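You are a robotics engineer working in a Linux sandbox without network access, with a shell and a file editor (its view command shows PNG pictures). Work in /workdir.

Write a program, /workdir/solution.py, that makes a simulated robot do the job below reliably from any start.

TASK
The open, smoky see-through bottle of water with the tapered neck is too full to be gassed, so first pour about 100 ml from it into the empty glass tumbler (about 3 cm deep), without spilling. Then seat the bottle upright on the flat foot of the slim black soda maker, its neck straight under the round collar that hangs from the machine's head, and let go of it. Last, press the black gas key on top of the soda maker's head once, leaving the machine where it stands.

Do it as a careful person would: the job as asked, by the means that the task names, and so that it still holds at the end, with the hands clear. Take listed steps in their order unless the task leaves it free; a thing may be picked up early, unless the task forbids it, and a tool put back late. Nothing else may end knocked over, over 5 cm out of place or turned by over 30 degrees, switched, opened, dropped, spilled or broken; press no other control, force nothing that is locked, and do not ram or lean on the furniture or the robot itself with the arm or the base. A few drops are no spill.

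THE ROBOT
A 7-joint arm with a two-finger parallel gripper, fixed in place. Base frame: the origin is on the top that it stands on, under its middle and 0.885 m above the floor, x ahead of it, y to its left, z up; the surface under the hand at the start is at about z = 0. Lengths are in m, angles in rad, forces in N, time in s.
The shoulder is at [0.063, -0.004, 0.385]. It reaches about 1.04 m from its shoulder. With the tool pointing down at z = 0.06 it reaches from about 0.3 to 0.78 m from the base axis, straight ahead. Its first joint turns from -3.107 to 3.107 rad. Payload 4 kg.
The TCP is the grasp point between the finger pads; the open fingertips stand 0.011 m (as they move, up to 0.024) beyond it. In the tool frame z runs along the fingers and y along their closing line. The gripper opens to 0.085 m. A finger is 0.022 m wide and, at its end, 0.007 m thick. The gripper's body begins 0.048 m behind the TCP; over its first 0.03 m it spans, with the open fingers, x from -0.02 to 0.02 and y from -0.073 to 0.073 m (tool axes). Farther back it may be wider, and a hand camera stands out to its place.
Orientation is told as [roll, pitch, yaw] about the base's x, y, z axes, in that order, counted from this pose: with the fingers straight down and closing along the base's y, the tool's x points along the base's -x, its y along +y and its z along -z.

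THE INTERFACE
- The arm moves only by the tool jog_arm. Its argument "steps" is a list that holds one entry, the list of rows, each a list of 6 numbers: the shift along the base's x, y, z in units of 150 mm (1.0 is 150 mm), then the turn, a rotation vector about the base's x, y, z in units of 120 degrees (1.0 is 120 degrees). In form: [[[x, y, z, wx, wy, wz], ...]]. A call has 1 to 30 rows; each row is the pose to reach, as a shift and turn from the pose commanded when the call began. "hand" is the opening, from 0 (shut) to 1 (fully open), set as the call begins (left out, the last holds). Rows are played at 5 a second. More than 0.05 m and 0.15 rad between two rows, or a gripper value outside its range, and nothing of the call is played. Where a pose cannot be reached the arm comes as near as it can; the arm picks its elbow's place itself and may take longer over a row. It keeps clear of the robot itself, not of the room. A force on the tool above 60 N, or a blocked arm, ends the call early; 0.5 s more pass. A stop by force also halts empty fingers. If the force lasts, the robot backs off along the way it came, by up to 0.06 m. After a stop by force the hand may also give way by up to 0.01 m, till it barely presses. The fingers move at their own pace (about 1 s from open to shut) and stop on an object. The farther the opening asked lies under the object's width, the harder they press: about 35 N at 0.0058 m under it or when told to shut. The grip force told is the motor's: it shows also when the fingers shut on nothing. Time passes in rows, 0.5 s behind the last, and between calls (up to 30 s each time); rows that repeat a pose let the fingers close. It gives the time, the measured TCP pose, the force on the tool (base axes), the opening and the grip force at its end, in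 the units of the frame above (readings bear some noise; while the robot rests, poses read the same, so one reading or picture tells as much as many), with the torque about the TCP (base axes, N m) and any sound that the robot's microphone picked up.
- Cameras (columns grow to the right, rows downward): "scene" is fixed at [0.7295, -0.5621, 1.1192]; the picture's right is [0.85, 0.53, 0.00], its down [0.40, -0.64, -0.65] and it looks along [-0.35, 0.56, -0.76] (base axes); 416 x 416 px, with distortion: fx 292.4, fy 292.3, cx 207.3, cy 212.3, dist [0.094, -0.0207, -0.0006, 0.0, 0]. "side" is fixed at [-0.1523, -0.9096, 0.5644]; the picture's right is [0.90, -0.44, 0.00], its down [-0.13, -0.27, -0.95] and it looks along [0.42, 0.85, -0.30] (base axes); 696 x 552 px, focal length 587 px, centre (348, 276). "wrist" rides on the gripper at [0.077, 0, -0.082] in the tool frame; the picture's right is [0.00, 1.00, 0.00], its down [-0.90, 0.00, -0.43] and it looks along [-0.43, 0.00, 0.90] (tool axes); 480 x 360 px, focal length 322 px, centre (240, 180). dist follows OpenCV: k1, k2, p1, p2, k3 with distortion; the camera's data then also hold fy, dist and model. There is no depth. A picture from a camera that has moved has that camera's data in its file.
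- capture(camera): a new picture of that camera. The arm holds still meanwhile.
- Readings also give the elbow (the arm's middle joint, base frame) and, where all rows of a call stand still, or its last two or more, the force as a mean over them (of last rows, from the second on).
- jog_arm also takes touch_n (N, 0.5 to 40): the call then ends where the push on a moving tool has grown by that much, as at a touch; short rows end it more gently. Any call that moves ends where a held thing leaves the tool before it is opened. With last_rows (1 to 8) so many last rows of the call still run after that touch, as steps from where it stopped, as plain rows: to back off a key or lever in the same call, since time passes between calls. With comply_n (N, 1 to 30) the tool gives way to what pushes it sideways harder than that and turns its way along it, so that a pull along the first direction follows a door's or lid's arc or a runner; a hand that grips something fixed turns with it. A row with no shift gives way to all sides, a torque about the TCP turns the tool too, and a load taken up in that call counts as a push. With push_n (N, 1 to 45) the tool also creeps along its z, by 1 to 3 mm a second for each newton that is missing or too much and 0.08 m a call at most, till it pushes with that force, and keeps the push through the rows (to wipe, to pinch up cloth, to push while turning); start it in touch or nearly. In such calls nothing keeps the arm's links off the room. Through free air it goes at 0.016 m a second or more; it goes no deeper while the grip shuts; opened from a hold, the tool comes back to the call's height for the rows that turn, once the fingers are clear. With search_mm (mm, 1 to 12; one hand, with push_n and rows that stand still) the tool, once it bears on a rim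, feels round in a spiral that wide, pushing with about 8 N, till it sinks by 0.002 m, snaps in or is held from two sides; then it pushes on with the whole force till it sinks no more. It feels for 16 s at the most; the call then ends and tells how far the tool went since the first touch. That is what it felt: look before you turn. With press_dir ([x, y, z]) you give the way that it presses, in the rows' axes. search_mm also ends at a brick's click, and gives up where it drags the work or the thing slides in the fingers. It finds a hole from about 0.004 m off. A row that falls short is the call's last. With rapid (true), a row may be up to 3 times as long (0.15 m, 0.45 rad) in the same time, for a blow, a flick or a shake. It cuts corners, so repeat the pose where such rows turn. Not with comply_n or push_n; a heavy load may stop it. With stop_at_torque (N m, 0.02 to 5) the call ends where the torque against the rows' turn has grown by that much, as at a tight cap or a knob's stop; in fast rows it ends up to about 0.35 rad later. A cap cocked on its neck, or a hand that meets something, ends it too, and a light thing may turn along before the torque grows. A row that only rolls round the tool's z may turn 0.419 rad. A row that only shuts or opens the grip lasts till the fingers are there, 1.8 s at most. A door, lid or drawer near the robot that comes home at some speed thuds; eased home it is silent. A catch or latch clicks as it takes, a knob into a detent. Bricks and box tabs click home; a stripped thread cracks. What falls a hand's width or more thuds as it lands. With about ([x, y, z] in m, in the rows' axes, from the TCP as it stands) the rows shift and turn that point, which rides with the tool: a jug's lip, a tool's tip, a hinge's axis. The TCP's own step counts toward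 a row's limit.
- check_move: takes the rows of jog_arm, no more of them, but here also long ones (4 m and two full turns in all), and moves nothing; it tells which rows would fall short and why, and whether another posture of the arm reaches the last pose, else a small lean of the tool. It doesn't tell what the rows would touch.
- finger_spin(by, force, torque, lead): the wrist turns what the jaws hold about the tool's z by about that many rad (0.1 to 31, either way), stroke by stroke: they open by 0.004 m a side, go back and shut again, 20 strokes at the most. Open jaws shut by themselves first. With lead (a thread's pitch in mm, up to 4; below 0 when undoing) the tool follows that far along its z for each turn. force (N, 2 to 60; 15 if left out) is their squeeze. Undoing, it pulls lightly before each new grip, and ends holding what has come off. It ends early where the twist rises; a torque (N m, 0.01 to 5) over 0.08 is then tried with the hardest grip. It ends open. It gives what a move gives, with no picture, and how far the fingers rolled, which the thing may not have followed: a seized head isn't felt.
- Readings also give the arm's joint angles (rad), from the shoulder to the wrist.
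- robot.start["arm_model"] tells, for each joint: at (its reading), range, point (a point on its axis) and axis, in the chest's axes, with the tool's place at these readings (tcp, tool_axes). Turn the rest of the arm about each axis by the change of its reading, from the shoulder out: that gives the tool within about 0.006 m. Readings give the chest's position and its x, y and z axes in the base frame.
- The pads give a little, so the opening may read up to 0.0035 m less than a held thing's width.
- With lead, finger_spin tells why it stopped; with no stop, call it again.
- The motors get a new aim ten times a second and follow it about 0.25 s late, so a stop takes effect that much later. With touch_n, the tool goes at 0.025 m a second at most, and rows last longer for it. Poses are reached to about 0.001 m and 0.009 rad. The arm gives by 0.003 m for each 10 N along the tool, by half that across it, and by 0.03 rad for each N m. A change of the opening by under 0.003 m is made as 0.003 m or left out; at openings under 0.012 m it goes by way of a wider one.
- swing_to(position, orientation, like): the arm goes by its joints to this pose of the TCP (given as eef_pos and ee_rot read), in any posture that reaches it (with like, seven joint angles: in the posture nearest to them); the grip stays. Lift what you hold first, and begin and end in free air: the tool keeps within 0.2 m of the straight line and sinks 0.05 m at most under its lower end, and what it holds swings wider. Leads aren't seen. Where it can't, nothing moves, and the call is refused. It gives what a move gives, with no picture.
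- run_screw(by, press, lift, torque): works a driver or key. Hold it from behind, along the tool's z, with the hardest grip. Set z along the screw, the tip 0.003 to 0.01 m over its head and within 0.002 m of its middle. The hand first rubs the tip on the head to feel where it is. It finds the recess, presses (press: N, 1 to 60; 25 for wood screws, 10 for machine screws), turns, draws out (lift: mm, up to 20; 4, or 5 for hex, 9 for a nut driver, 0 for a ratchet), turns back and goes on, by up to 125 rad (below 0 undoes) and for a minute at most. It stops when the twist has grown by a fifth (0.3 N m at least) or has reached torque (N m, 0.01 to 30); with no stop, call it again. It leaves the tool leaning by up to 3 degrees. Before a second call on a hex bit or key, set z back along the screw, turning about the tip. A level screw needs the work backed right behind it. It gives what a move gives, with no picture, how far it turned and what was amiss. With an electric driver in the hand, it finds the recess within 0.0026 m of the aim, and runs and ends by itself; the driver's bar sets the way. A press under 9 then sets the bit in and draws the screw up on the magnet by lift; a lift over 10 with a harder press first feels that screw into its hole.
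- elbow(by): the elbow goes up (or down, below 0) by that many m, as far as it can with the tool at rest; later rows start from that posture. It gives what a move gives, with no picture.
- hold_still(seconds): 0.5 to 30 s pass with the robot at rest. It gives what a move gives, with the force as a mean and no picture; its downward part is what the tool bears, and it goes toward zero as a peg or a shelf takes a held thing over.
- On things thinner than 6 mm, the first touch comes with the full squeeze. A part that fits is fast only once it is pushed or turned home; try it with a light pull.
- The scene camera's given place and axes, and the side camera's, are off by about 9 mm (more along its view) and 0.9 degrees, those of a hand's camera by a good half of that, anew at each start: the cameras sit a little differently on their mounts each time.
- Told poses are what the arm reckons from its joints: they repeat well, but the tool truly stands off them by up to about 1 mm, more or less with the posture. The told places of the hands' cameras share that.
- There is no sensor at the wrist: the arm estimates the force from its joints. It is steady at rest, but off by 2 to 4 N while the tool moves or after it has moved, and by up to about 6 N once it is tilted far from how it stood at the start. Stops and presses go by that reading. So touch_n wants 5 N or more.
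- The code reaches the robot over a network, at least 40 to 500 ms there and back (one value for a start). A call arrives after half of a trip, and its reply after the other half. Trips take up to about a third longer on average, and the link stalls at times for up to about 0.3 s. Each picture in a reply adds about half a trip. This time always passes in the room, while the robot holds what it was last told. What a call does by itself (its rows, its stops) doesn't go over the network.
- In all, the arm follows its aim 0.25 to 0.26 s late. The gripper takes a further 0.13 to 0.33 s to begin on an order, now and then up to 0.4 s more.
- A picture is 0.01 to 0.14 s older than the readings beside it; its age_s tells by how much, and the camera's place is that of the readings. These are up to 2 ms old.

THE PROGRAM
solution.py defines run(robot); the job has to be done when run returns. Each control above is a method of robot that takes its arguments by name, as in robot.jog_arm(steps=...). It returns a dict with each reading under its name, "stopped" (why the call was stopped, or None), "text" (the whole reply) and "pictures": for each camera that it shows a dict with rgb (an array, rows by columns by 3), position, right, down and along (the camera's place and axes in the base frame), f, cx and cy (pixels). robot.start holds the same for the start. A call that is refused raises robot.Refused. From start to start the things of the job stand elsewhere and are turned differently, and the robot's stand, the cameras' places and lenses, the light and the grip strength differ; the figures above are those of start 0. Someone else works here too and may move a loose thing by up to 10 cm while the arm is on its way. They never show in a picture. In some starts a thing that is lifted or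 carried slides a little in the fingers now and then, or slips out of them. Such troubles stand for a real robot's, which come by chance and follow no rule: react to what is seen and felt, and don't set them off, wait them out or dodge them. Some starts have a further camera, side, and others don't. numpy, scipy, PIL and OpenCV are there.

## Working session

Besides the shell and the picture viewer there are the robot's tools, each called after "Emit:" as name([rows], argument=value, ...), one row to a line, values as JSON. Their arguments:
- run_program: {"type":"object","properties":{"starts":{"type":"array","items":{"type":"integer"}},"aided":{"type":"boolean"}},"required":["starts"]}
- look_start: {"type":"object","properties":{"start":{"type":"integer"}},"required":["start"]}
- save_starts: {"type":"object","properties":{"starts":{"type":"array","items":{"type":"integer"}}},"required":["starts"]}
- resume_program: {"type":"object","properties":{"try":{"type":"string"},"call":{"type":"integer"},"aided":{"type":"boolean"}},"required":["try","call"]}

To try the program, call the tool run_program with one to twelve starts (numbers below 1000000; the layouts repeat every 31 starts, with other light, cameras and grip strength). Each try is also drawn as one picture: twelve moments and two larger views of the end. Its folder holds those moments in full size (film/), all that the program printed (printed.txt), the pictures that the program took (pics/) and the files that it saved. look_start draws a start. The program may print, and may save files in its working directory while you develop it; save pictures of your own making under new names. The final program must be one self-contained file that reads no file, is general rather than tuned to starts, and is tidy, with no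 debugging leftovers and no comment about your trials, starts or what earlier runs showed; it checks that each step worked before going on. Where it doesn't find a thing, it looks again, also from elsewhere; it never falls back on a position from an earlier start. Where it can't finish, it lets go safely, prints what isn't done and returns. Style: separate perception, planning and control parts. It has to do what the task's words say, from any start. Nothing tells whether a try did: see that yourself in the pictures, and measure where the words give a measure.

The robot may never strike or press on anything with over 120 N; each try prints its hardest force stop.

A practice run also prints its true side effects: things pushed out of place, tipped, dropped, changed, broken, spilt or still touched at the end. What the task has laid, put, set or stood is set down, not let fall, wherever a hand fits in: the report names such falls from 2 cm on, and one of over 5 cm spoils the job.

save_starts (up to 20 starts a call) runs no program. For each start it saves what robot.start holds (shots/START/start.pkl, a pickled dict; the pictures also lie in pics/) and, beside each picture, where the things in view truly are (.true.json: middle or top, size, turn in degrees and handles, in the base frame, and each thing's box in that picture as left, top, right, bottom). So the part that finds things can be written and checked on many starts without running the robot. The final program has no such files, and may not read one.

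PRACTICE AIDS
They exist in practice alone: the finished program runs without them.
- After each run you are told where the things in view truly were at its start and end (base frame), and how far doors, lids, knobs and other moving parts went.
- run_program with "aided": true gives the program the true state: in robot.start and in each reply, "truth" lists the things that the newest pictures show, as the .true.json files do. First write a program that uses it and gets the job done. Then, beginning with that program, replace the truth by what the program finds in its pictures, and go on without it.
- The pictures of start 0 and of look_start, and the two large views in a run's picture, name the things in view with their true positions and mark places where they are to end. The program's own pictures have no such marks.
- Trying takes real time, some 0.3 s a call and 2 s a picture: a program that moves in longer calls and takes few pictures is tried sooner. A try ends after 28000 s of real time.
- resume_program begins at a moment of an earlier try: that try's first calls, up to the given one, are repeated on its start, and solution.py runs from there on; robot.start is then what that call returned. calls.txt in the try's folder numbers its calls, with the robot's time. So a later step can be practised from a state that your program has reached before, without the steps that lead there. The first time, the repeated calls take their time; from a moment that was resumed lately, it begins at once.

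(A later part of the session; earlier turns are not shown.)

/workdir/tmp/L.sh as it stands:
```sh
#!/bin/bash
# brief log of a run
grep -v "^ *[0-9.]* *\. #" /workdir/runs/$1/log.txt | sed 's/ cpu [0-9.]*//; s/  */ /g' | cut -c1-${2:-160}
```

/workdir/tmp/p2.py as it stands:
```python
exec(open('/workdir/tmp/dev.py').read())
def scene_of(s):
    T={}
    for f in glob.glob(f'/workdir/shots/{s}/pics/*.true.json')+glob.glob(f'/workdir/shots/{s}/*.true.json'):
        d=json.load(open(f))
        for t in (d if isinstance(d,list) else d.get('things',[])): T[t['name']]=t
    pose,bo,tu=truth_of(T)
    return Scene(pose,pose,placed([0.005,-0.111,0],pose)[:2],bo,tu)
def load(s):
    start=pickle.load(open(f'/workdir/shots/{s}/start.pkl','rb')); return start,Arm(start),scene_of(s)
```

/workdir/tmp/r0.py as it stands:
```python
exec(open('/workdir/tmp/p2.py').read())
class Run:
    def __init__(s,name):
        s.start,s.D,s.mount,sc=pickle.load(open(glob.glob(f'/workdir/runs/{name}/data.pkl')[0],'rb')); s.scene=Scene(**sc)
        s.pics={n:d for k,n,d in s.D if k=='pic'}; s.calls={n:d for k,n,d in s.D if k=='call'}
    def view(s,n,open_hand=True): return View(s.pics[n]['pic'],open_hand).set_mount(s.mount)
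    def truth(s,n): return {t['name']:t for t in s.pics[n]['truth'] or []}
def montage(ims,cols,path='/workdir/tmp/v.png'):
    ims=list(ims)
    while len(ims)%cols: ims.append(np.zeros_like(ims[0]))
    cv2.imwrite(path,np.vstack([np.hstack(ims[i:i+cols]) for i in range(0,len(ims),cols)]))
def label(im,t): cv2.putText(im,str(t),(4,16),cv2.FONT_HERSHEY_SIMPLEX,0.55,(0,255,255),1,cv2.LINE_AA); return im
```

Emit:
run_program(starts=[0,7,9,16], aided=true)

```text
start 0: the program ran to its end; ended at 642 s after 334 calls; force stops 0; side effects: none; picture: runs/009_start0/film.png
truly, at the start (base frame, m): soda bottle middle [0.334, -0.013, 0.111], turned -90.0 degrees; tumbler middle [0.215, -0.318, 0.046], turned 178.0 degrees; soda maker stand top [0.733, 0.151, 0.016], turned -45.0 degrees; soda maker gas key middle [0.751, 0.168, 0.34], slid to -0.0 (shut 0.0, open 0.004); ice maker ice key middle [0.421, 0.407, 0.416], slid to -0.0 (shut 0.0, open 0.004); ice maker lid middle [0.603, 0.295, 0.407], turned to -0.0 degrees (shut 0.0, open 100.0); coffee machine lid middle [0.168, 0.387, 0.346], turned to -0.0 degrees (shut 0.0, open 100.0)
truly, at the end (base frame, m): soda bottle middle [0.647, 0.066, 0.117], turned -155.0 degrees; tumbler middle [0.153, -0.313, 0.046], turned -179.0 degrees; soda maker stand top [0.727, 0.14, 0.016], turned -44.0 degrees; soda maker gas key middle [0.744, 0.158, 0.34], slid to -0.0 (shut 0.0, open 0.004); soda maker bottle collar middle [0.727, 0.14, 0.269], slid to 0.0001 (shut 0.0, open 0.03); coffee canister lid middle [0.815, 0.076, 0.21], turned 135.0 degrees; coffee canister middle [0.815, 0.076, 0.1], turned 135.0 degrees; soda maker middle [0.761, 0.17, 0.19], turned -44.0 degrees; ice maker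 lid middle [0.603, 0.295, 0.407], turned to -0.0 degrees (shut 0.0, open 100.0)
truly, parts that move: soda maker gas key slides from 0 (shut) to 4 (open) mm: -0 at the start, -0 to -0 on the way, -0 at the end; ice maker ice key slides from 0 (shut) to 4 (open) mm: -0 at the start, -0 to -0 on the way, -0 at the end; ice maker lid turns from 0 (shut) to 100 (open) degrees: -0 at the start, -0 to -0 on the way, -0 at the end; coffee machine lid turns from 0 (shut) to 100 (open) degrees: -0 at the start, -0 to -0 on the way, -0 at the end; soda maker bottle collar slides from 0 (shut) to 30 (open) mm: 0 at the start, 0 to 0.1 on the way, 0.1 at the end
Not done: seating the bottle, pressing the gas key (the bottle was not found standing on the table).

start 7: the program ran to its end; ended at 305 s after 137 calls; force stops 0; side effects: none; picture: runs/009_start7/film.png
truly, at the start (base frame, m): soda bottle middle [0.148, 0.391, 0.111], turned 165.0 degrees; tumbler middle [0.206, 0.255, 0.046], turned 65.0 degrees; soda maker stand top [0.486, 0.54, 0.016], turned -45.0 degrees; soda maker gas key middle [0.503, 0.557, 0.34], slid to -0.0 (shut 0.0, open 0.004); coffee machine lid middle [-0.079, 0.776, 0.346], turned to -0.0 degrees (shut 0.0, open 100.0)
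truly, at the end (base frame, m): soda bottle middle [0.487, 0.541, 0.127], turned 56.0 degrees; tumbler middle [0.206, 0.255, 0.046], turned 65.0 degrees; soda maker gas key middle [0.503, 0.557, 0.34], slid to -0.0 (shut 0.0, open 0.004); ice maker lid middle [0.356, 0.684, 0.407], turned to -0.0 degrees (shut 0.0, open 100.0); soda maker bottle collar middle [0.486, 0.54, 0.269], slid to 0.0 (shut 0.0, open 0.03); coffee canister lid middle [0.567, 0.465, 0.21], turned 135.0 degrees; soda maker middle [0.52, 0.569, 0.19], turned -45.0 degrees; ice maker ice key middle [0.173, 0.795, 0.416], slid to -0.0 (shut 0.0, open 0.004)
truly, parts that move: soda maker gas key slides from 0 (shut) to 4 (open) mm: -0 at the start, -0 to 4 on the way, -0 at the end; coffee machine lid turns from 0 (shut) to 100 (open) degrees: -0 at the start, -0 to -0 on the way, -0 at the end; ice maker lid turns from 0 (shut) to 100 (open) degrees: -0 at the start, -0 to -0 on the way, -0 at the end; ice maker ice key slides from 0 (shut) to 4 (open) mm: -0 at the start, -0 to -0 on the way, -0 at the end; soda maker bottle collar slides from 0 (shut) to 30 (open) mm: 0 at the start, 0 to 0 on the way, 0 at the end
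Not done: pressing the gas key (the key was not felt).

start 9: the program ran to its end; ended at 739 s after 366 calls; force stops 0; side effects: none; picture: runs/009_start9/film.png
truly, at the start (base frame, m): soda bottle middle [0.51, 0.037, 0.111], turned -93.0 degrees; tumbler middle [0.181, 0.257, 0.046], turned -143.0 degrees; soda maker stand top [0.775, 0.038, 0.016], turned -90.0 degrees; soda maker gas key middle [0.8, 0.038, 0.34], slid to -0.0 (shut 0.0, open 0.004); coffee machine lid middle [0.542, 0.604, 0.346], turned to -0.0 degrees (shut 0.0, open 100.0); ice maker ice key middle [0.735, 0.44, 0.416], slid to -0.0 (shut 0.0, open 0.004)
truly, at the end (base frame, m): soda bottle middle [0.774, 0.038, 0.127], turned 7.0 degrees; tumbler middle [0.181, 0.257, 0.046], turned -143.0 degrees; ice maker lid middle [0.785, 0.232, 0.407], turned to -0.0 degrees (shut 0.0, open 100.0); coffee canister lid middle [0.78, -0.072, 0.21], turned 90.0 degrees; soda maker middle [0.82, 0.034, 0.19], turned -90.0 degrees; ice maker ice key middle [0.735, 0.44, 0.416], slid to -0.0 (shut 0.0, open 0.004)
truly, parts that move: soda maker gas key slides from 0 (shut) to 4 (open) mm: -0 at the start, -0 to 4 on the way, -0 at the end; coffee machine lid turns from 0 (shut) to 100 (open) degrees: -0 at the start, -0 to -0 on the way, -0 at the end; ice maker ice key slides from 0 (shut) to 4 (open) mm: -0 at the start, -0 to -0 on the way, -0 at the end; ice maker lid turns from 0 (shut) to 100 (open) degrees: -0 at the start, -0 to -0 on the way, -0 at the end; soda maker bottle collar slides from 0 (shut) to 30 (open) mm: 0 at the start, 0 to 0 on the way, 0 at the end
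Not done: pressing the gas key (the key was not felt).

start 16: the program ran to its end; ended at 44 s after 6 calls; force stops 0; side effects: none; picture: runs/009_start16/film.png
truly, at the start (base frame, m): soda bottle middle [0.438, 0.359, 0.111], turned 105.0 degrees; tumbler middle [0.368, -0.035, 0.046], turned -164.0 degrees; soda maker stand top [0.312, 0.625, 0.016], turned 0.0 degrees
truly, at the end (base frame, m): soda bottle middle [0.438, 0.359, 0.111], turned 105.0 degrees; tumbler middle [0.368, -0.035, 0.046], turned -164.0 degrees; soda maker stand top [0.312, 0.625, 0.016], turned 0.0 degrees
Not done: finding the things, pouring the water, seating the bottle, pressing the gas key (the robot refused a motion (it found no way there; nothing moved)).
```

```bash
cd /workdir; tmp/L.sh 009_start0 130 | grep -v "fit_outline\|held_shift\|> tilt\|water_level\|> set_down\|check_grip.*False" | sed -n '18,215p'
```

```text
 43.1 < look_at = 
 43.1 < locate_tumbler = True
 43.1 > pour 
 43.1 > line_up pour_goals longest=0.1000
 43.1 < plan Goals(480, 2.7) = Carry([0.334, -0.0126, 0.015, 1.6581]->[0.274, -0.4213, 0.015, 0.5236] cost 16.1)
 43.1 < plan Goals(400, 3.8) = Carry([0.334, -0.0126, 0.015, 1.6581]->[0.1983, -0.4363, 0.015, 0.274] cost 11.1)
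 43.1 > face_bottle Carry([0.334, -0.0126, 0.015, 1.6581]->[0.1983, -0.4363, 0.015, 0.274] cost 11.1) 
 74.7 > look_ahead 
 74.7 < search_near bottle_outline [0.334, -0.0126] 0.0210 = ([0.3333, -0.0122], 0.8065)
 74.7 < locate_bottle = True
 74.7 < face_bottle = True
 74.7 > carry Carry([0.3333, -0.0122, 0.015, 1.6581]->[0.1983, -0.4363, 0.015, 0.274] cost 11.1) 
 74.7 > grasp Grip(0.1000 18.0 0.0080) [0.3333, -0.0122, 0.0, 1.6581] 
 84.8 < check_grip 0.0180 = True
 89.5 < check_grip 0.0180 = True
 101.6 > look_ahead 
 101.6 < search_near bottle_outline [0.1988, -0.4363] 0.0210 = ([0.1977, -0.4354], 0.9355)
 101.6 < locate_bottle = True
 101.6 < plan Goals(480, 2.7) = Carry([0.1977, -0.4354, 0.015, 0.0873]->[0.2297, -0.4363, 0.015, 0.1309] cost 6.0)
 101.6 > face_bottle Carry([0.1977, -0.4354, 0.015, 0.0873]->[0.2297, -0.4363, 0.015, 0.1309] cost 6.0) 
 120.6 > look_ahead 
 120.6 < search_near bottle_outline [0.1977, -0.4354] 0.0210 = ([0.1986, -0.4347], 0.9310)
 120.6 < locate_bottle = True
 120.6 < face_bottle = True
 120.6 < line_up = Carry([0.1986, -0.4347, 0.015, 0.0873]->[0.2297, -0.4363, 0.015, 0.1309] cost 6.0)
 120.6 > glance_at_tumbler 
 123.3 < locate_tumbler = False
 123.3 > rise 
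 126.1 > find_tumbler 
 126.1 > _search tumbler tumbler_candidates close_view locate_tumbler 
 126.1 > look_at tumbler tumbler_outline [0.214, -0.3173] 0.0800 <(24,)> (55, 68) (0.3000, 0.3600) 
 128.2 < look_at = 
 128.2 < locate_tumbler = False
 128.2 < tumbler_candidates = ([0.152, -0.31], [0.566, 0.05], [0.36, -0.466])
 128.2 > look_at tumbler tumbler_outline [0.152, -0.31] 0.0800 <(24,)> (55, 68) (0.3000, 0.3600) 
 130.6 < look_at = 
 130.6 < locate_tumbler = True
 130.6 < glance_at_tumbler = False
 130.6 > line_up pour_goals longest=0.1000
 130.6 < plan Goals(480, 2.7) = Carry([0.1986, -0.4347, 0.015, 0.2618]->[0.1513, -0.431, 0.015, -0.0] cost 6.6)
 130.6 > face_bottle Carry([0.1986, -0.4347, 0.015, 0.2618]->[0.1513, -0.431, 0.015, -0.0] cost 6.6) 
 135.1 > look_ahead 
 135.1 < search_near bottle_outline [0.1986, -0.4347] 0.0210 = ([0.1984, -0.435], 0.9310)
 135.1 < locate_bottle = True
 135.1 < face_bottle = True
 135.1 < line_up = Carry([0.1984, -0.435, 0.015, 0.2618]->[0.1513, -0.431, 0.015, -0.0] cost 6.6)
 135.1 > glance_at_tumbler 
 138.0 < locate_tumbler = True
 138.0 < glance_at_tumbler = True
 138.0 < water = 468.2230
 138.0 > carry Carry([0.1984, -0.435, 0.015, 0.2618]->[0.1513, -0.431, 0.015, -0.0] cost 6.6) 0.0080 
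 138.0 > grasp Grip(0.0830 13.0 0.0080) [0.1984, -0.435, 0.0, 0.2618] 
 147.6 > pour_out [0.1513, -0.431, 0.015, -0.0] 1.4633 
 172.9 < pour_out = 1.4627
 181.1 > look_ahead 
 181.1 < search_near bottle_outline [0.151, -0.4313] 0.0210 = ([0.1518, -0.4302], 0.9310)
 181.1 < locate_bottle = True
 181.1 < water = 385.7750
 181.1 > line_up pour_goals longest=0.1000
 181.1 < plan Goals(480, 2.7) = Carry(here [0.1518, -0.4302, 0.015, -0.0056]->[0.1516, -0.4319, 0.015, -0.0] cost 6.1)
 181.1 > face_bottle Carry(here [0.1518, -0.4302, 0.015, -0.0056]->[0.1516, -0.4319, 0.015, -0.0] cost 6.1) 
 181.1 < face_bottle = True
 181.1 < line_up = Carry(here [0.1518, -0.4302, 0.015, -0.0056]->[0.1516, -0.4319, 0.015, -0.0] cost 6.1)
 181.1 > glance_at_tumbler 
 186.1 < locate_tumbler = True
 186.1 < glance_at_tumbler = True
 186.1 < water = 385.7750
 186.1 > carry Carry(here [0.1518, -0.4302, 0.015, -0.0056]->[0.1516, -0.4319, 0.015, -0.0] cost 6.1) 0.0080 
 186.1 > grasp Grip(0.0830 13.0 0.0080) [0.1518, -0.4302, 0.0, -0.0056] 
 194.3 > pour_out [0.1516, -0.4319, 0.015, -0.0] 1.4713 
 198.6 < check_grip 0.0280 = True
 219.4 < pour_out = 1.4747
 226.8 > look_ahead 
 226.8 < search_near bottle_outline [0.1514, -0.4323] 0.0210 = ([0.1497, -0.4314], 1.0000)
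 226.8 < locate_bottle = True
 226.8 < water = 360.3281
 226.8 > seat 
 226.8 > rise 
 229.8 > find_maker 
 229.8 > look_at maker soda_maker_outline [0.734, 0.1524, 0.7937] 0.1300 [0.7937, 0.881, 0.9683, 1.0555, 1.1428, 1.2301] (40, 46, 
 236.9 < look_at = 
 236.9 < search_near canister_outline [0.8166, 0.0781] 0.0070 = ([0.8143, 0.0783], 1.0000)
 236.9 > line_up seat_goals 
 236.9 < plan Goals(40, 7.3) = Carry([0.1497, -0.4314, 0.015, 0.0873]->[0.6529, 0.0721, 0.015, 0.8705] cost 14.4)
 236.9 > face_bottle Carry([0.1497, -0.4314, 0.015, 0.0873]->[0.6529, 0.0721, 0.015, 0.8705] cost 14.4) 
 245.8 > look_ahead 
 245.8 < search_near bottle_outline [0.1497, -0.4314] 0.0210 = ([0.1491, -0.4313], 0.8387)
 245.8 < locate_bottle = True
 245.8 < face_bottle = True
 245.8 < line_up = Carry([0.1491, -0.4313, 0.015, 0.0873]->[0.6529, 0.0721, 0.015, 0.8705] cost 14.4)
 245.8 > carry Carry([0.1491, -0.4313, 0.015, 0.0873]->[0.6529, 0.0721, 0.015, 0.8705] cost 14.4) 
 245.8 > grasp Grip(0.1000 18.0 0.0080) [0.1491, -0.4313, 0.0, 0.0873] 
 266.7 > slide_in 0.8705 
 268.5 ! check_grip Slipped the bottle slid in the fingers
 273.2 ! slide_in Slipped the bottle slid in the fingers
 283.1 > look_ahead 
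 283.1 < search_near bottle_outline [0.6524, 0.0712] 0.0210 = ([0.6375, 0.0576], 0.5806)
 283.1 < locate_bottle = True
 283.1 > line_up seat_goals 
 283.1 < plan Goals(40, 7.3) = Carry(here [0.6375, 0.0576, 0.015, 0.8734]->[0.6529, 0.0721, 0.015, 0.8705] cost 11.2)
 283.1 > face_bottle Carry(here [0.6375, 0.0576, 0.015, 0.8734]->[0.6529, 0.0721, 0.015, 0.8705] cost 11.2) 
 283.1 < face_bottle = True
 283.1 < line_up = Carry(here [0.6375, 0.0576, 0.015, 0.8734]->[0.6529, 0.0721, 0.015, 0.8705] cost 11.2)
 283.1 > carry Carry(here [0.6375, 0.0576, 0.015, 0.8734]->[0.6529, 0.0721, 0.015, 0.8705] cost 11.2) 
 283.1 > grasp Grip(0.1000 18.0 0.0080) [0.6375, 0.0576, 0.0, 0.8734] 
 292.5 ! check_grip Slipped the bottle slid in the fingers
 292.5 ! carry Slipped the bottle slid in the fingers
 306.2 > look_ahead 
 306.2 < search_near bottle_outline [0.6652, 0.0921] 0.0210 = ([0.65, 0.0831], 0.4194)
 306.2 < locate_bottle = False
 306.2 > rise 
 309.2 > find_bottle 
 309.2 > _search bottle bottle_candidates close_view locate_bottle 
 309.2 > look_at bottle bottle_outline [0.6652, 0.0921] 0.1100 <(24,)> (42, 52) (0.3300, 0.3800) 
 310.7 < look_at = 
 310.7 < search_near bottle_outline [0.6652, 0.0921] 0.0210 = ([0.6447, 0.0664], 0.4600)
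 310.7 < locate_bottle = True
 310.7 > line_up seat_goals 
 310.7 < plan Goals(40, 7.3) = Carry([0.6447, 0.0664, 0.015, 1.309]->[0.6529, 0.0721, 0.015, 0.8705] cost 11.1)
 310.7 > face_bottle Carry([0.6447, 0.0664, 0.015, 1.309]->[0.6529, 0.0721, 0.015, 0.8705] cost 11.1) 
 315.1 > look_ahead 
 315.1 < search_near bottle_outline [0.6447, 0.0664] 0.0210 = ([0.6356, 0.0614], 0.5161)
 315.1 < locate_bottle = True
 315.1 < face_bottle = False
 315.1 < plan Goals(40, 7.3) = Carry(here [0.6356, 0.0614, 0.015, 1.3094]->[0.6529, 0.0721, 0.015, 0.8705] cost 10.7)
 315.1 > face_bottle Carry(here [0.6356, 0.0614, 0.015, 1.3094]->[0.6529, 0.0721, 0.015, 0.8705] cost 10.7) 
 315.1 < face_bottle = True
 315.1 < line_up = Carry(here [0.6356, 0.0614, 0.015, 1.3094]->[0.6529, 0.0721, 0.015, 0.8705] cost 10.7)
 315.1 > carry Carry(here [0.6356, 0.0614, 0.015, 1.3094]->[0.6529, 0.0721, 0.015, 0.8705] cost 10.7) 
 315.1 > grasp Grip(0.1000 18.0 0.0080) [0.6356, 0.0614, 0.0, 1.3094] 
 327.3 > slide_in 0.8705 
 331.9 ! check_grip Slipped the bottle slid in the fingers
 337.8 ! slide_in Slipped the bottle slid in the fingers
 348.8 > look_ahead 
 348.8 < search_near bottle_outline [0.6525, 0.0723] 0.0210 = ([0.6547, 0.0777], 0.5806)
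 348.8 < locate_bottle = True
 348.8 > line_up seat_goals 
 348.8 < plan Goals(40, 7.3) = Carry(here [0.6547, 0.0777, 0.015, 0.8685]->[0.6529, 0.0721, 0.015, 0.8705] cost 13.8)
 348.8 > face_bottle Carry(here [0.6547, 0.0777, 0.015, 0.8685]->[0.6529, 0.0721, 0.015, 0.8705] cost 13.8) 
 348.8 < face_bottle = True
 348.8 < line_up = Carry(here [0.6547, 0.0777, 0.015, 0.8685]->[0.6529, 0.0721, 0.015, 0.8705] cost 13.8)
 348.8 > carry Carry(here [0.6547, 0.0777, 0.015, 0.8685]->[0.6529, 0.0721, 0.015, 0.8705] cost 13.8) 
 348.8 > grasp Grip(0.1000 18.0 0.0080) [0.6547, 0.0777, 0.0, 0.8685] 
 361.4 > slide_in 0.8705 
 363.0 < check_grip 0.0280 = True
 367.6 ! check_grip Slipped the bottle slid in the fingers
 373.1 ! slide_in Slipped the bottle slid in the fingers
 382.9 > look_ahead 
 382.9 < search_near bottle_outline [0.6526, 0.0725] 0.0210 = ([0.6528, 0.0743], 0.6333)
 382.9 < locate_bottle = True
 382.9 > line_up seat_goals 
 382.9 < plan Goals(40, 7.3) = Carry(here [0.6528, 0.0743, 0.015, 0.8689]->[0.6529, 0.0721, 0.015, 0.8705] cost 13.1)
 382.9 > face_bottle Carry(here [0.6528, 0.0743, 0.015, 0.8689]->[0.6529, 0.0721, 0.015, 0.8705] cost 13.1) 
 382.9 < face_bottle = True
 382.9 < line_up = Carry(here [0.6528, 0.0743, 0.015, 0.8689]->[0.6529, 0.0721, 0.015, 0.8705] cost 13.1)
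 382.9 > carry Carry(here [0.6528, 0.0743, 0.015, 0.8689]->[0.6529, 0.0721, 0.015, 0.8705] cost 13.1) 
 382.9 > grasp Grip(0.1000 18.0 0.0080) [0.6528, 0.0743, 0.0, 0.8689] 
 395.1 > slide_in 0.8705 
 399.8 < check_grip 0.0280 = True
 408.2 ! check_grip Slipped the bottle slid in the fingers
 415.6 ! slide_in Slipped the bottle slid in the fingers
 425.4 > look_ahead 
 425.4 < search_near bottle_outline [0.6521, 0.0736] 0.0210 = ([0.6574, 0.0826], 0.5517)
 425.4 < locate_bottle = True
 425.4 > line_up seat_goals 
 425.4 < plan Goals(40, 7.3) = Carry(here [0.6574, 0.0826, 0.015, 0.8754]->[0.6529, 0.0721, 0.015, 0.8705] cost 15.0)
 425.4 > face_bottle Carry(here [0.6574, 0.0826, 0.015, 0.8754]->[0.6529, 0.0721, 0.015, 0.8705] cost 15.0) 
 425.4 < face_bottle = True
 425.4 < line_up = Carry(here [0.6574, 0.0826, 0.015, 0.8754]->[0.6529, 0.0721, 0.015, 0.8705] cost 15.0)
 425.4 > carry Carry(here [0.6574, 0.0826, 0.015, 0.8754]->[0.6529, 0.0721, 0.015, 0.8705] cost 15.0) 
 425.4 > grasp Grip(0.1000 18.0 0.0080) [0.6574, 0.0826, 0.0, 0.8754] 
 435.9 < check_grip 0.0180 = True
 437.3 < check_grip 0.0180 = True
 440.6 > slide_in 0.8705 
 448.8 ! check_grip Slipped the bottle slid in the fingers
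 452.3 ! slide_in Slipped the bottle slid in the fingers
 460.5 > look_ahead 
 460.5 < search_near bottle_outline [0.6532, 0.0726] 0.0210 = ([0.6579, 0.0485], 0.1333)
 460.5 < locate_bottle = False
 460.5 > rise 
 463.4 > find_bottle 
 463.4 > _search bottle bottle_candidates close_view locate_bottle 
 463.4 > look_at bottle bottle_outline [0.6532, 0.0726] 0.1100 <(24,)> (42, 52) (0.3300, 0.3800) 
 464.8 < look_at = 
 464.8 < search_near bottle_outline [0.6532, 0.0726] 0.0210 = ([0.6682, 0.0935], 0.4200)
 464.8 < locate_bottle = False
 464.8 < bottle_candidates = ([0.668, 0.092], [0.878, 0.14], [0.632, 0.056])
 464.8 > look_at bottle bottle_outline [0.668, 0.092] 0.1100 <(24,)> (42, 52) (0.3300, 0.3800) 
 466.3 < look_at = 
 466.3 < search_near bottle_outline [0.668, 0.092] 0.0210 = ([0.6718, 0.0928], 0.3800)
 466.3 < locate_bottle = False
 466.3 < bottle_candidates = ([0.668, 0.092], [0.884, 0.146], [0.74, 0.044])
 466.3 > survey 
 502.2 > calibrate 
 502.2 < calibrate_mount [-0.0034, -0.0006, 0.0008, 0.004, -0.002, 0.004] = [-0.004, -0.0005, 0.0019, 0.0022, -0.0002, 0.0046]
 502.2 < bottle_candidates = ([0.644, 0.056], [0.698, 0.02], [0.338, 0.47])
 502.2 > look_at bottle bottle_outline [0.644, 0.056] 0.1100 <(24,)> (42, 52) (0.3300, 0.3800) 
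 511.9 < look_at = 
```

View /workdir/runs/009_start0/film.png

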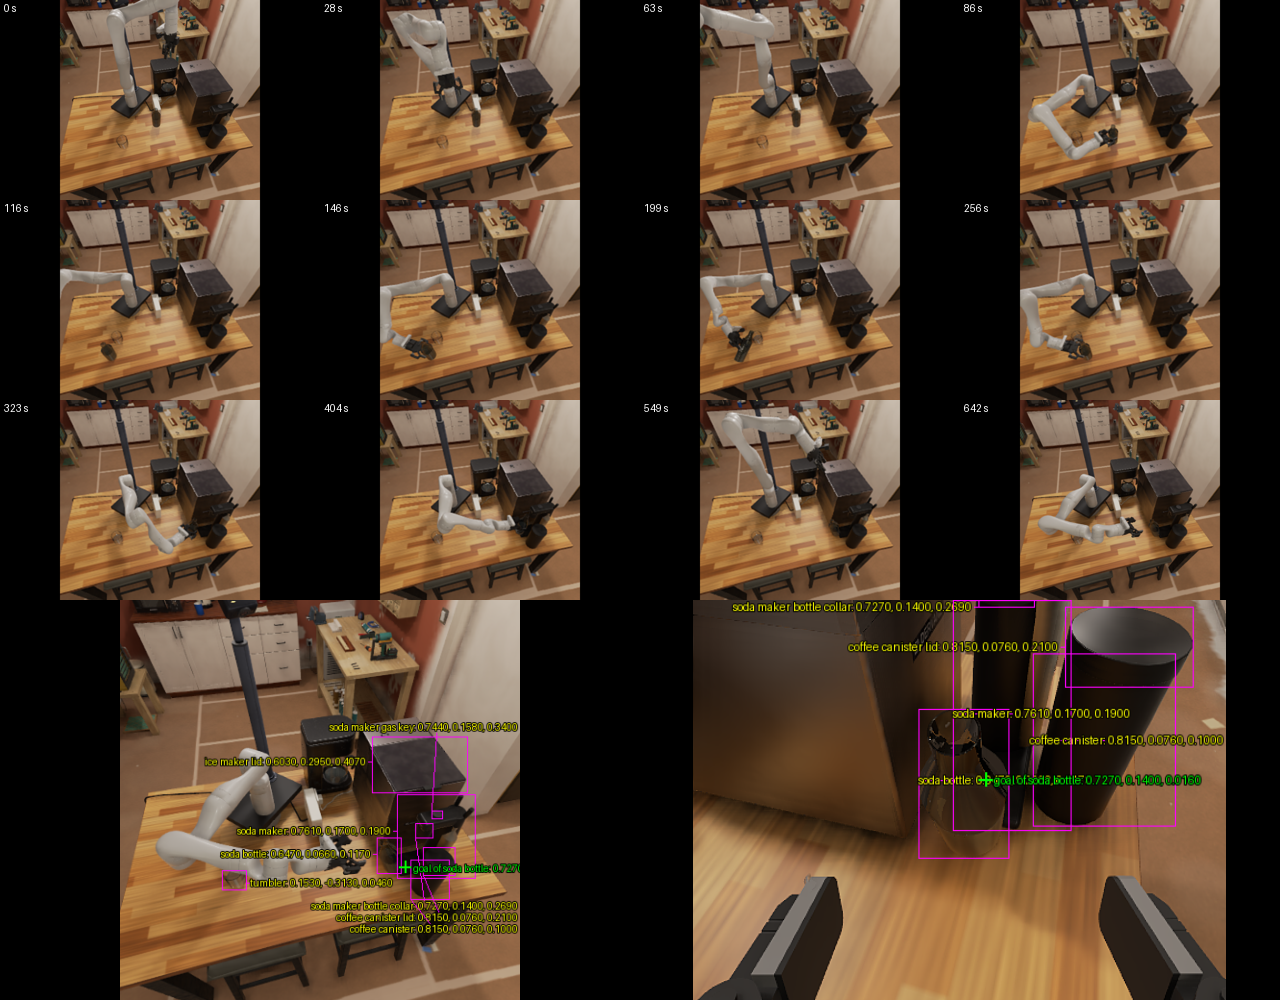

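```bash
cd /workdir && awk '$1>=94 && $1<=124' runs/009_start0/log.txt | grep "#" | sed 's/  */ /g' | cut -c1-170; echo; awk '$1>=252 && $1<=295' runs/009_start0/log.txt | grep "#\|held_shift" | sed 's/  */ /g' | cut -c1-170
```

```text
 95.6 . #51 rows 4 {'touch_n': 8.0} tcp [0.191, -0.4385, 0.1146] F [0.5, -1.2, -2.4] op 0.0732 
 97.3 . #52 rows 6 {'touch_n': 6.0} tcp [0.1904, -0.4387, 0.1113] F [0.0, -1.6, -1.8] op 0.0732 STOP stopped in row 5: the force on the tool changed by as much as was ask
 98.4 . #53 rows 1 {'hand': 1.0} tcp [0.1904, -0.4387, 0.1115] F [0.3, -1.4, 1.3] op 0.0848 
 101.6 . #54 rows 13 tcp [0.0853, -0.4682, 0.1] F [3.7, 0.0, 1.5] op 0.0848 
 101.6 . #55 picture wrist soda bottle [0.198, -0.437, 0.111] tumbler [0.153, -0.313, 0.046] 
 106.6 . #56 swing tcp [0.0452, -0.5607, 0.0925] F [3.8, 1.2, 1.9] op 0.0848 
 108.2 . #57 swing tcp [-0.0771, -0.6171, 0.0684] F [3.5, 1.7, 0.9] op 0.0848 
 110.1 . #58 swing tcp [-0.2798, -0.6242, 0.0715] F [1.5, 1.6, 0.7] op 0.0848 
 113.0 . #59 swing tcp [-0.3753, -0.7267, 0.1096] F [1.6, 3.8, 0.0] op 0.0848 
 116.0 . #60 swing tcp [-0.2271, -0.7483, 0.1463] F [4.5, 2.6, 1.9] op 0.0848 
 118.1 . #61 swing tcp [0.0306, -0.6054, 0.0948] F [2.5, 0.1, 2.9] op 0.0848 
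 119.3 . #62 swing tcp [0.0911, -0.5193, 0.0815] F [0.2, -0.8, 1.1] op 0.0848 
 120.6 . #63 swing tcp [0.0797, -0.4455, 0.0824] F [0.8, -3.5, 3.2] op 0.0848 
 120.6 . #64 picture wrist soda bottle [0.198, -0.437, 0.111] tumbler [0.153, -0.313, 0.046] 
 122.1 . #65 rows 4 tcp [0.0719, -0.4004, 0.0836] F [2.5, -1.2, 2.6] op 0.0848 
 122.1 . #66 picture wrist soda bottle [0.198, -0.437, 0.111] tumbler [0.153, -0.313, 0.046] 
 123.3 . #67 rows 3 tcp [0.0804, -0.446, 0.0816] F [2.2, 1.1, 1.7] op 0.0848 

 252.8 . #135 rows 2 tcp [0.1411, -0.4314, 0.1149] F [1.4, -0.8, -3.4] op 0.0740 
 252.8 . #136 picture wrist soda bottle [0.15, -0.431, 0.126] tumbler [0.153, -0.313, 0.046] 
 252.8 < held_shift Grip(0.1000 18.0 0.0080) = ([0.0003, 0.0008, -0.0006, -0.0177, 0.002], 0.7465) cpu 0.3
 256.0 . #137 rows 12 tcp [0.2978, -0.3741, 0.1149] F [-0.5, -2.8, -3.3] op 0.0740 
 256.0 . #138 picture wrist soda bottle [0.306, -0.371, 0.126] tumbler [0.153, -0.313, 0.046] 
 256.0 < held_shift Grip(0.1000 18.0 0.0080) = ([0.0008, 0.001, -0.0006, -0.0148, -0.0], 0.7248) cpu 0.3
 259.5 . #139 rows 12 tcp [0.4242, -0.2623, 0.1151] F [-0.6, -1.9, -4.3] op 0.0740 
 259.5 . #140 picture wrist soda bottle [0.431, -0.258, 0.127] tumbler [0.153, -0.313, 0.046] 
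 259.5 < held_shift Grip(0.1000 18.0 0.0080) = ([0.0008, 0.0004, -0.0, -0.0188, 0.0027], 0.7483) cpu 0.3
 263.0 . #141 rows 13 tcp [0.5451, -0.107, 0.1147] F [-0.4, -1.9, -4.5] op 0.0740 
 263.0 . #142 picture wrist soda bottle [0.551, -0.101, 0.126] tumbler [0.153, -0.313, 0.046] 
 263.0 < held_shift Grip(0.1000 18.0 0.0080) = ([0.0008, 0.0005, -0.0007, -0.0129, 0.0002], 0.7082) cpu 0.3
 266.7 . #143 rows 14 tcp [0.648, 0.0658, 0.1149] F [-0.1, -2.3, -5.5] op 0.0740 
 266.7 . #144 picture wrist soda bottle [0.654, 0.072, 0.127] tumbler [0.153, -0.313, 0.046] 
 266.7 < held_shift Grip(0.1000 18.0 0.0080) = ([0.0011, 0.0008, 0.0003, -0.0041, 0.0], 0.5316) cpu 0.3
 268.5 . #145 rows 4 {'touch_n': 12.0} tcp [0.6475, 0.0661, 0.1253] F [0.6, -0.6, -6.5] op 0.0740 
 268.5 . #146 picture wrist soda bottle [0.653, 0.073, 0.137] tumbler [0.153, -0.313, 0.046] 
 268.5 < held_shift Grip(0.1000 18.0 0.0080) = ([0.0008, 0.0009, -0.0304, -0.3255, 0.0003], 0.5671) cpu 0.3
 273.2 . #147 rows 19 tcp [0.6471, 0.0649, 0.1552] F [0.8, -0.9, -4.3] op 0.0740 
 275.1 . #148 rows 7 {'touch_n': 8.0} tcp [0.6473, 0.0654, 0.1345] F [-1.0, -0.5, -4.1] op 0.0740 
 277.1 . #149 rows 7 {'touch_n': 6.0} tcp [0.6468, 0.0641, 0.1242] F [-0.1, -1.0, -3.9] op 0.0740 
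 278.8 . #150 rows 6 {'touch_n': 6.0} tcp [0.6465, 0.0642, 0.1173] F [-0.4, -2.0, -4.0] op 0.0740 
 280.0 . #151 rows 1 {'hand': 1.0} tcp [0.647, 0.0637, 0.1196] F [-1.5, -2.7, 2.6] op 0.0852 
 283.1 . #152 rows 13 tcp [0.5752, -0.0184, 0.0981] F [0.4, -0.2, -1.4] op 0.0852 
 283.1 . #153 picture wrist soda bottle [0.634, 0.053, 0.111] tumbler [0.153, -0.313, 0.046] 
 287.1 . #154 rows 4 tcp [0.5932, 0.0051, 0.0989] F [-1.6, -2.6, -0.4] op 0.0852 
 289.6 . #155 rows 10 tcp [0.6329, 0.0516, 0.1006] F [0.1, -1.8, -1.8] op 0.0852 
 291.5 . #156 rows 1 {'hand': 0.0} tcp [0.6328, 0.0516, 0.1004] F [-0.4, -1.4, -0.7] op 0.0744 
 292.5 . #157 rows 1 tcp [0.6317, 0.052, 0.1147] F [0.5, -1.4, -6.1] op 0.0744 
 292.5 . #158 picture wrist soda bottle [0.634, 0.054, 0.125] tumbler [0.153, -0.313, 0.046] 
 292.5 < held_shift Grip(0.1000 18.0 0.0080) = ([-0.0009, 0.0002, -0.0273, -0.3683, 0.004], 0.6090) cpu 0.3
```

```bash
cd /workdir && cat runs/009_start16/log.txt | head -12 | cut -c1-200; grep -n "slide_in" runs/009_start7/log.txt; awk '/slide_in/{f=1} f' runs/009_start7/log.txt | grep -v "fit_outline" | sed 's/  */ /g' | cut -c1-190 | head -70
```

```text
   0.0  > find  
   0.0    > find_all  
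   0.0      > survey  
  31.3        . #1 swing  tcp [0.4527, 0.1682, 0.5109] F [-0.4, -0.7, -2.4] op 0.0851  
  34.3        . #2 swing  tcp [0.4795, -0.286, 0.6688] F [1.2, -1.6, -0.3] op 0.0851  
  37.2        . #3 swing  tcp [0.1133, -0.4245, 0.9603] F [2.0, 1.0, 0.5] op 0.0851  
  40.2        . #4 swing  tcp [-0.0773, -0.0971, 1.1774] F [-3.3, 0.2, 1.5] op 0.0851  
  43.2        . #5 swing  tcp [0.1722, 0.1435, 1.22] F [-2.3, 1.7, 1.0] op 0.0851  
  43.2      ! survey Trouble the robot refused a motion (it found no way there; nothing moved)
  43.2    ! find_all Trouble the robot refused a motion (it found no way there; nothing moved)
  43.2  ! find Trouble the robot refused a motion (it found no way there; nothing moved)
  43.2  scene Scene(station=None, maker=None, canister=None, bottle=None, tumbler=None)
265: 254.3    > slide_in  0.8606 
 254.3 > slide_in 0.8606 
 256.6 . #115 rows 4 {'touch_n': 12.0} tcp [0.4014, 0.4537, 0.1246] F [2.9, -1.7, -4.6] op 0.0744 
 256.6 . #116 picture wrist soda bottle [0.406, 0.459, 0.135] tumbler [0.206, 0.255, 0.046] 
 256.6 < held_shift Grip(0.1000 18.0 0.0080) = ([-0.0006, 0.0, -0.0011, -0.014, -0.0019], 0.5685) cpu 0.3
 256.6 < check_grip 0.0280 = False cpu 0.3
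 260.2 . #117 rows 11 {'touch_n': 12.0} tcp [0.4256, 0.478, 0.1248] F [2.8, -2.6, -4.5] op 0.0744 
 260.2 . #118 picture wrist soda bottle [0.43, 0.484, 0.136] tumbler [0.206, 0.255, 0.046] 
 260.2 < held_shift Grip(0.1000 18.0 0.0080) = ([-0.0002, 0.0005, -0.0003, -0.0179, -0.0026], 0.5517) cpu 0.3
 260.2 < check_grip 0.0280 = False cpu 0.3
 263.6 . #119 rows 10 {'touch_n': 12.0} tcp [0.4464, 0.4999, 0.1198] F [3.2, -2.6, -3.5] op 0.0744 
 263.6 . #120 picture wrist soda bottle [0.451, 0.506, 0.13] tumbler [0.206, 0.255, 0.046] 
 263.6 < held_shift Grip(0.1000 18.0 0.0080) = ([-0.0007, 0.0002, -0.0003, -0.017, 0.0003], 0.5645) cpu 0.2
 263.6 < check_grip 0.0280 = False cpu 0.2
 268.2 . #121 rows 16 {'touch_n': 12.0} tcp [0.4829, 0.5357, 0.1208] F [1.9, -3.8, -5.1] op 0.0744 
 268.2 . #122 picture wrist soda bottle [0.487, 0.541, 0.131] tumbler [0.206, 0.255, 0.046] 
 268.2 < held_shift Grip(0.1000 18.0 0.0080) = ([-0.0011, 0.0002, -0.0009, -0.014, -0.0014], 0.6854) cpu 0.3
 268.2 < check_grip 0.0280 = False cpu 0.3
 268.2 > set_down 
 270.9 . #123 rows 8 {'touch_n': 6.0} tcp [0.4826, 0.5355, 0.1164] F [3.8, -2.7, -2.8] op 0.0744 STOP stopped in row 6: the force on the tool changed by as much as was asked; the commanded p
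 272.2 . #124 rows 1 {'hand': 0.9529411764705882} tcp [0.4827, 0.5355, 0.1165] F [3.7, -3.1, -0.9] op 0.0807 
 275.6 . #125 rows 13 tcp [0.4113, 0.4513, 0.1161] F [3.4, -2.6, 0.8] op 0.0807 
 276.7 . #126 rows 1 {'hand': 1.0} tcp [0.4112, 0.4514, 0.1159] F [3.5, -2.4, 0.7] op 0.0849 
 276.7 > look_ahead 
 276.7 . #127 picture wrist soda bottle [0.487, 0.541, 0.127] tumbler [0.206, 0.255, 0.046] 
 276.7 < search_near bottle_outline [0.4879, 0.5415] 0.0210 = ([0.4864, 0.5406], 0.6129) cpu 0.0
 276.7 < water_level = 0.0913 cpu 0.0
 276.7 < locate_bottle = True cpu 0.1
 276.7 > press_key 
 276.7 > rise 
 280.1 . #128 rows 11 tcp [0.4113, 0.4511, 0.2761] F [4.8, -2.6, 0.1] op 0.0849 
 282.3 . #129 rows 1 {'hand': 0.0} tcp [0.4111, 0.4513, 0.2761] F [4.9, -2.5, 0.1] op 0.0000 
 285.9 . #130 swing tcp [0.4894, 0.3443, 0.1507] F [2.8, -1.1, 0.5] op 0.0000 
 287.8 . #131 swing tcp [0.6675, 0.325, 0.348] F [3.5, -3.3, -1.2] op 0.0000 
 292.2 . #132 swing tcp [0.578, 0.5203, 0.4618] F [3.2, -2.1, -0.4] op 0.0000 
 293.8 . #133 swing tcp [0.5035, 0.5513, 0.4183] F [3.5, -1.1, 0.1] op 0.0000 
 296.0 . #134 rows 7 tcp [0.5031, 0.5512, 0.3779] F [3.4, -1.9, 0.4] op 0.0000 
 299.9 . #135 rows 16 {'touch_n': 15.0} tcp [0.5034, 0.5509, 0.3657] F [-0.1, -3.9, 13.9] op 0.0000 
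 302.1 . #136 rows 7 tcp [0.5032, 0.551, 0.408] F [2.4, -1.5, -0.7] op 0.0000 
 302.1 > rise 
 305.1 . #137 rows 11 tcp [0.5032, 0.5509, 0.5671] F [3.0, -1.1, -0.4] op 0.0000 
 305.1 ! press_key Trouble the key was not felt
 305.1 scene Scene(station=array([0.488 , 0.5414, 0.7864]), maker=array([0.4878, 0.5411, 0.782 ]), canister=array([0.5687, 0.4665]), bottle=array([0.4864, 0.5406]), tumbler=array([0.2076, 0.
```

```bash
cd /workdir && awk '$1>=42 && $1<=95' runs/009_start0/log.txt | grep "#" | sed 's/  */ /g' | cut -c1-170; python - <<'EOF'
import pickle
s,D,m,sc=pickle.load(open('/workdir/runs/009_start7/data.pkl','rb'))
for k,n,d in D:
    if n in (135,123): print(d['text']); print({a:b for a,b in d.items() if a not in('text','truth')})
EOF
```

```text
 43.1 . #19 swing tcp [0.1257, -0.3677, 0.246] F [0.9, 0.9, 1.0] op 0.0852 
 43.1 . #20 picture wrist soda bottle [0.334, -0.013, 0.111] tumbler [0.215, -0.318, 0.046] 
 50.4 . #21 swing tcp [0.0321, -0.4745, 0.3831] F [1.0, -0.9, -0.3] op 0.0852 
 52.1 . #22 swing tcp [-0.1761, -0.6326, 0.3724] F [3.7, 2.5, 1.9] op 0.0852 
 53.8 . #23 swing tcp [-0.4919, -0.6437, 0.4353] F [3.8, 3.4, 2.1] op 0.0852 
 55.2 . #24 swing tcp [-0.649, -0.587, 0.4826] F [3.9, 2.9, 1.2] op 0.0852 
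 57.4 . #25 swing tcp [-0.4619, -0.5606, 0.8655] F [3.6, 4.0, 1.6] op 0.0852 
 59.6 . #26 swing tcp [-0.1474, -0.5126, 1.0646] F [3.0, 3.6, 2.4] op 0.0852 
 60.8 . #27 swing tcp [-0.0274, -0.5174, 1.056] F [4.1, 2.4, 2.3] op 0.0852 
 62.7 . #28 swing tcp [-0.001, -0.5616, 0.7976] F [5.3, 3.4, 2.2] op 0.0852 
 63.9 . #29 swing tcp [0.0549, -0.5515, 0.7719] F [2.2, 4.0, 0.9] op 0.0852 
 66.1 . #30 swing tcp [0.208, -0.5579, 0.5685] F [1.8, 3.0, 2.6] op 0.0852 
 68.8 . #31 swing tcp [0.2761, -0.4492, 0.2632] F [-0.3, 0.5, 0.4] op 0.0852 
 71.4 . #32 swing tcp [0.3021, -0.232, 0.1388] F [-1.2, -2.4, -2.1] op 0.0852 
 73.3 . #33 swing tcp [0.3339, -0.1313, 0.1502] F [-1.1, -3.1, -1.2] op 0.0852 
 74.7 . #34 swing tcp [0.3446, -0.1294, 0.0999] F [-2.1, -1.7, 0.0] op 0.0852 
 74.7 . #35 picture wrist soda bottle [0.334, -0.013, 0.111] tumbler [0.153, -0.313, 0.046] 
 76.2 . #36 rows 4 tcp [0.3389, -0.0802, 0.1003] F [-1.3, -3.9, -0.5] op 0.0852 
 78.7 . #37 rows 10 tcp [0.3339, -0.0201, 0.0995] F [-0.5, -3.2, -1.9] op 0.0852 
 80.6 . #38 rows 1 {'hand': 0.0} tcp [0.3344, -0.0203, 0.0997] F [-0.3, -2.5, -2.1] op 0.0740 
 81.5 . #39 rows 2 tcp [0.3338, -0.0205, 0.1156] F [-0.2, -2.6, -8.8] op 0.0740 
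 81.5 . #40 picture wrist soda bottle [0.333, -0.013, 0.127] 1 tumbler [0.153, -0.313, 0.046] 
 84.8 . #41 rows 12 tcp [0.4037, -0.17, 0.1138] F [-0.9, 0.1, -6.6] op 0.0732 
 84.8 . #42 picture wrist soda bottle [0.406, -0.163, 0.117] 3 tumbler [0.153, -0.313, 0.046] 
 86.1 . #43 rows 2 tcp [0.4036, -0.171, 0.1242] F [0.1, -1.8, -7.5] op 0.0732 
 86.1 . #44 picture wrist soda bottle [0.407, -0.164, 0.127] 2 tumbler [0.153, -0.313, 0.046] 
 89.5 . #45 rows 13 tcp [0.3437, -0.3503, 0.1234] F [1.6, 0.0, -5.7] op 0.0732 
 89.5 . #46 picture wrist soda bottle [0.35, -0.345, 0.123] 1 tumbler [0.153, -0.313, 0.046] 
 90.6 . #47 rows 1 tcp [0.3426, -0.3497, 0.1264] F [0.0, -2.3, -5.4] op 0.0732 
 90.6 . #48 picture wrist soda bottle [0.349, -0.344, 0.126] tumbler [0.153, -0.313, 0.046] 
 93.9 . #49 rows 12 tcp [0.1903, -0.4385, 0.1271] F [2.3, -0.2, -3.8] op 0.0732 
 93.9 . #50 picture wrist soda bottle [0.199, -0.436, 0.127] tumbler [0.153, -0.313, 0.046] 
clock: 270.9
eef_pos: [0.4826, 0.5355, 0.1164]
ee_rot: [0.012, 1.257, -2.269]
contact_force: [3.8, -2.7, -2.8]
torque: [0.02, 0.26, 0.54]
opening: 0.0744
grip_force: 37.1
joint angles: [0.351, 1.511, -0.822, 1.918, 0.056, -1.295, 0.895]
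elbow: [0.457, 0.1382, 0.414]
joints allow a turn about the tool's z of: [4.887, -5.061]
chest position: [0.0001, -0.0001, 0.3847]
chest axes: [[1.0, 0.0, 0.0], [0.0, 1.0, 0.0], [0.0, 0.0, 1.0]]
stopped in row 6: the force on the tool changed by as much as was asked; the commanded pose now lies on the row's line, as far along as the tool got
{'stopped': "stopped in row 6: the force on the tool changed by as much as was asked; the commanded pose now lies on the row's line, as far along as the tool got", 'clock': 270.9, 'eef_pos': [0.4826, 0.5355, 0.1164], 'ee_rot': [0.012, 1.257, -2.269], 'contact_force': [3.8, -2.7, -2.8], 'torque': [0.02, 0.26, 0.54], 'opening': 0.0744, 'grip_force': 37.1, 'joint angles': [0.351, 1.511, -0.822, 1.918, 0.056, -1.295, 0.895], 'elbow': [0.457, 0.1382, 0.414], "joints allow a turn about the tool's z of": [4.887, -5.061], 'chest position': [0.0001, -0.0001, 0.3847], 'chest axes': [[1.0, 0.0, 0.0], [0.0, 1.0, 0.0], [0.0, 0.0, 1.0]], 'stopped in row 6': "the force on the tool changed by as much as was asked; the commanded pose now lies on the row's line, as far along as the tool got"}
clock: 299.9
eef_pos: [0.5034, 0.5509, 0.3657]
ee_rot: [0.0, 0.71, -1.836]
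contact_force: [-0.1, -3.9, 13.9]
torque: [-0.17, 0.31, 0.45]
opening: 0.0
grip_force: 28.2
joint angles: [0.38, 0.707, -0.654, 1.365, 0.133, 0.538, 0.442]
elbow: [0.3138, 0.0939, 0.7071]
joints allow a turn about the tool's z of: [4.363, -3.316]
chest position: [0.0, -0.0002, 0.3847]
chest axes: [[1.0, 0.0, 0.0002], [0.0, 1.0, 0.0003], [-0.0002, -0.0003, 1.0]]
heard: click
{'stopped': None, 'clock': 299.9, 'eef_pos': [0.5034, 0.5509, 0.3657], 'ee_rot': [0.0, 0.71, -1.836], 'contact_force': [-0.1, -3.9, 13.9], 'torque': [-0.17, 0.31, 0.45], 'opening': 0.0, 'grip_force': 28.2, 'joint angles': [0.38, 0.707, -0.654, 1.365, 0.133, 0.538, 0.442], 'elbow': [0.3138, 0.0939, 0.7071], "joints allow a turn about the tool's z of": [4.363, -3.316], 'chest position': [0.0, -0.0002, 0.3847], 'chest axes': [[1.0, 0.0, 0.0002], [0.0, 1.0, 0.0003], [-0.0002, -0.0003, 1.0]], 'heard': 'click'}
```

```bash
cd /workdir && cat > tmp/r1.py <<'EOF'
exec(open('/workdir/tmp/r0.py').read())
ims=[]
for a in sys.argv[2:]:
    run,n=a.split(':'); R=Run(run); n=int(n); ims.append(label(up(R.view(n),1,0.55),a))
montage(ims,int(sys.argv[1]))
EOF
python tmp/r1.py 3 009_start0:140 009_start0:146 009_start0:158 009_start7:116 009_start7:120 009_start7:122 009_start0:153 009_start7:127 009_start7:118
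```

```text
(no output)
```

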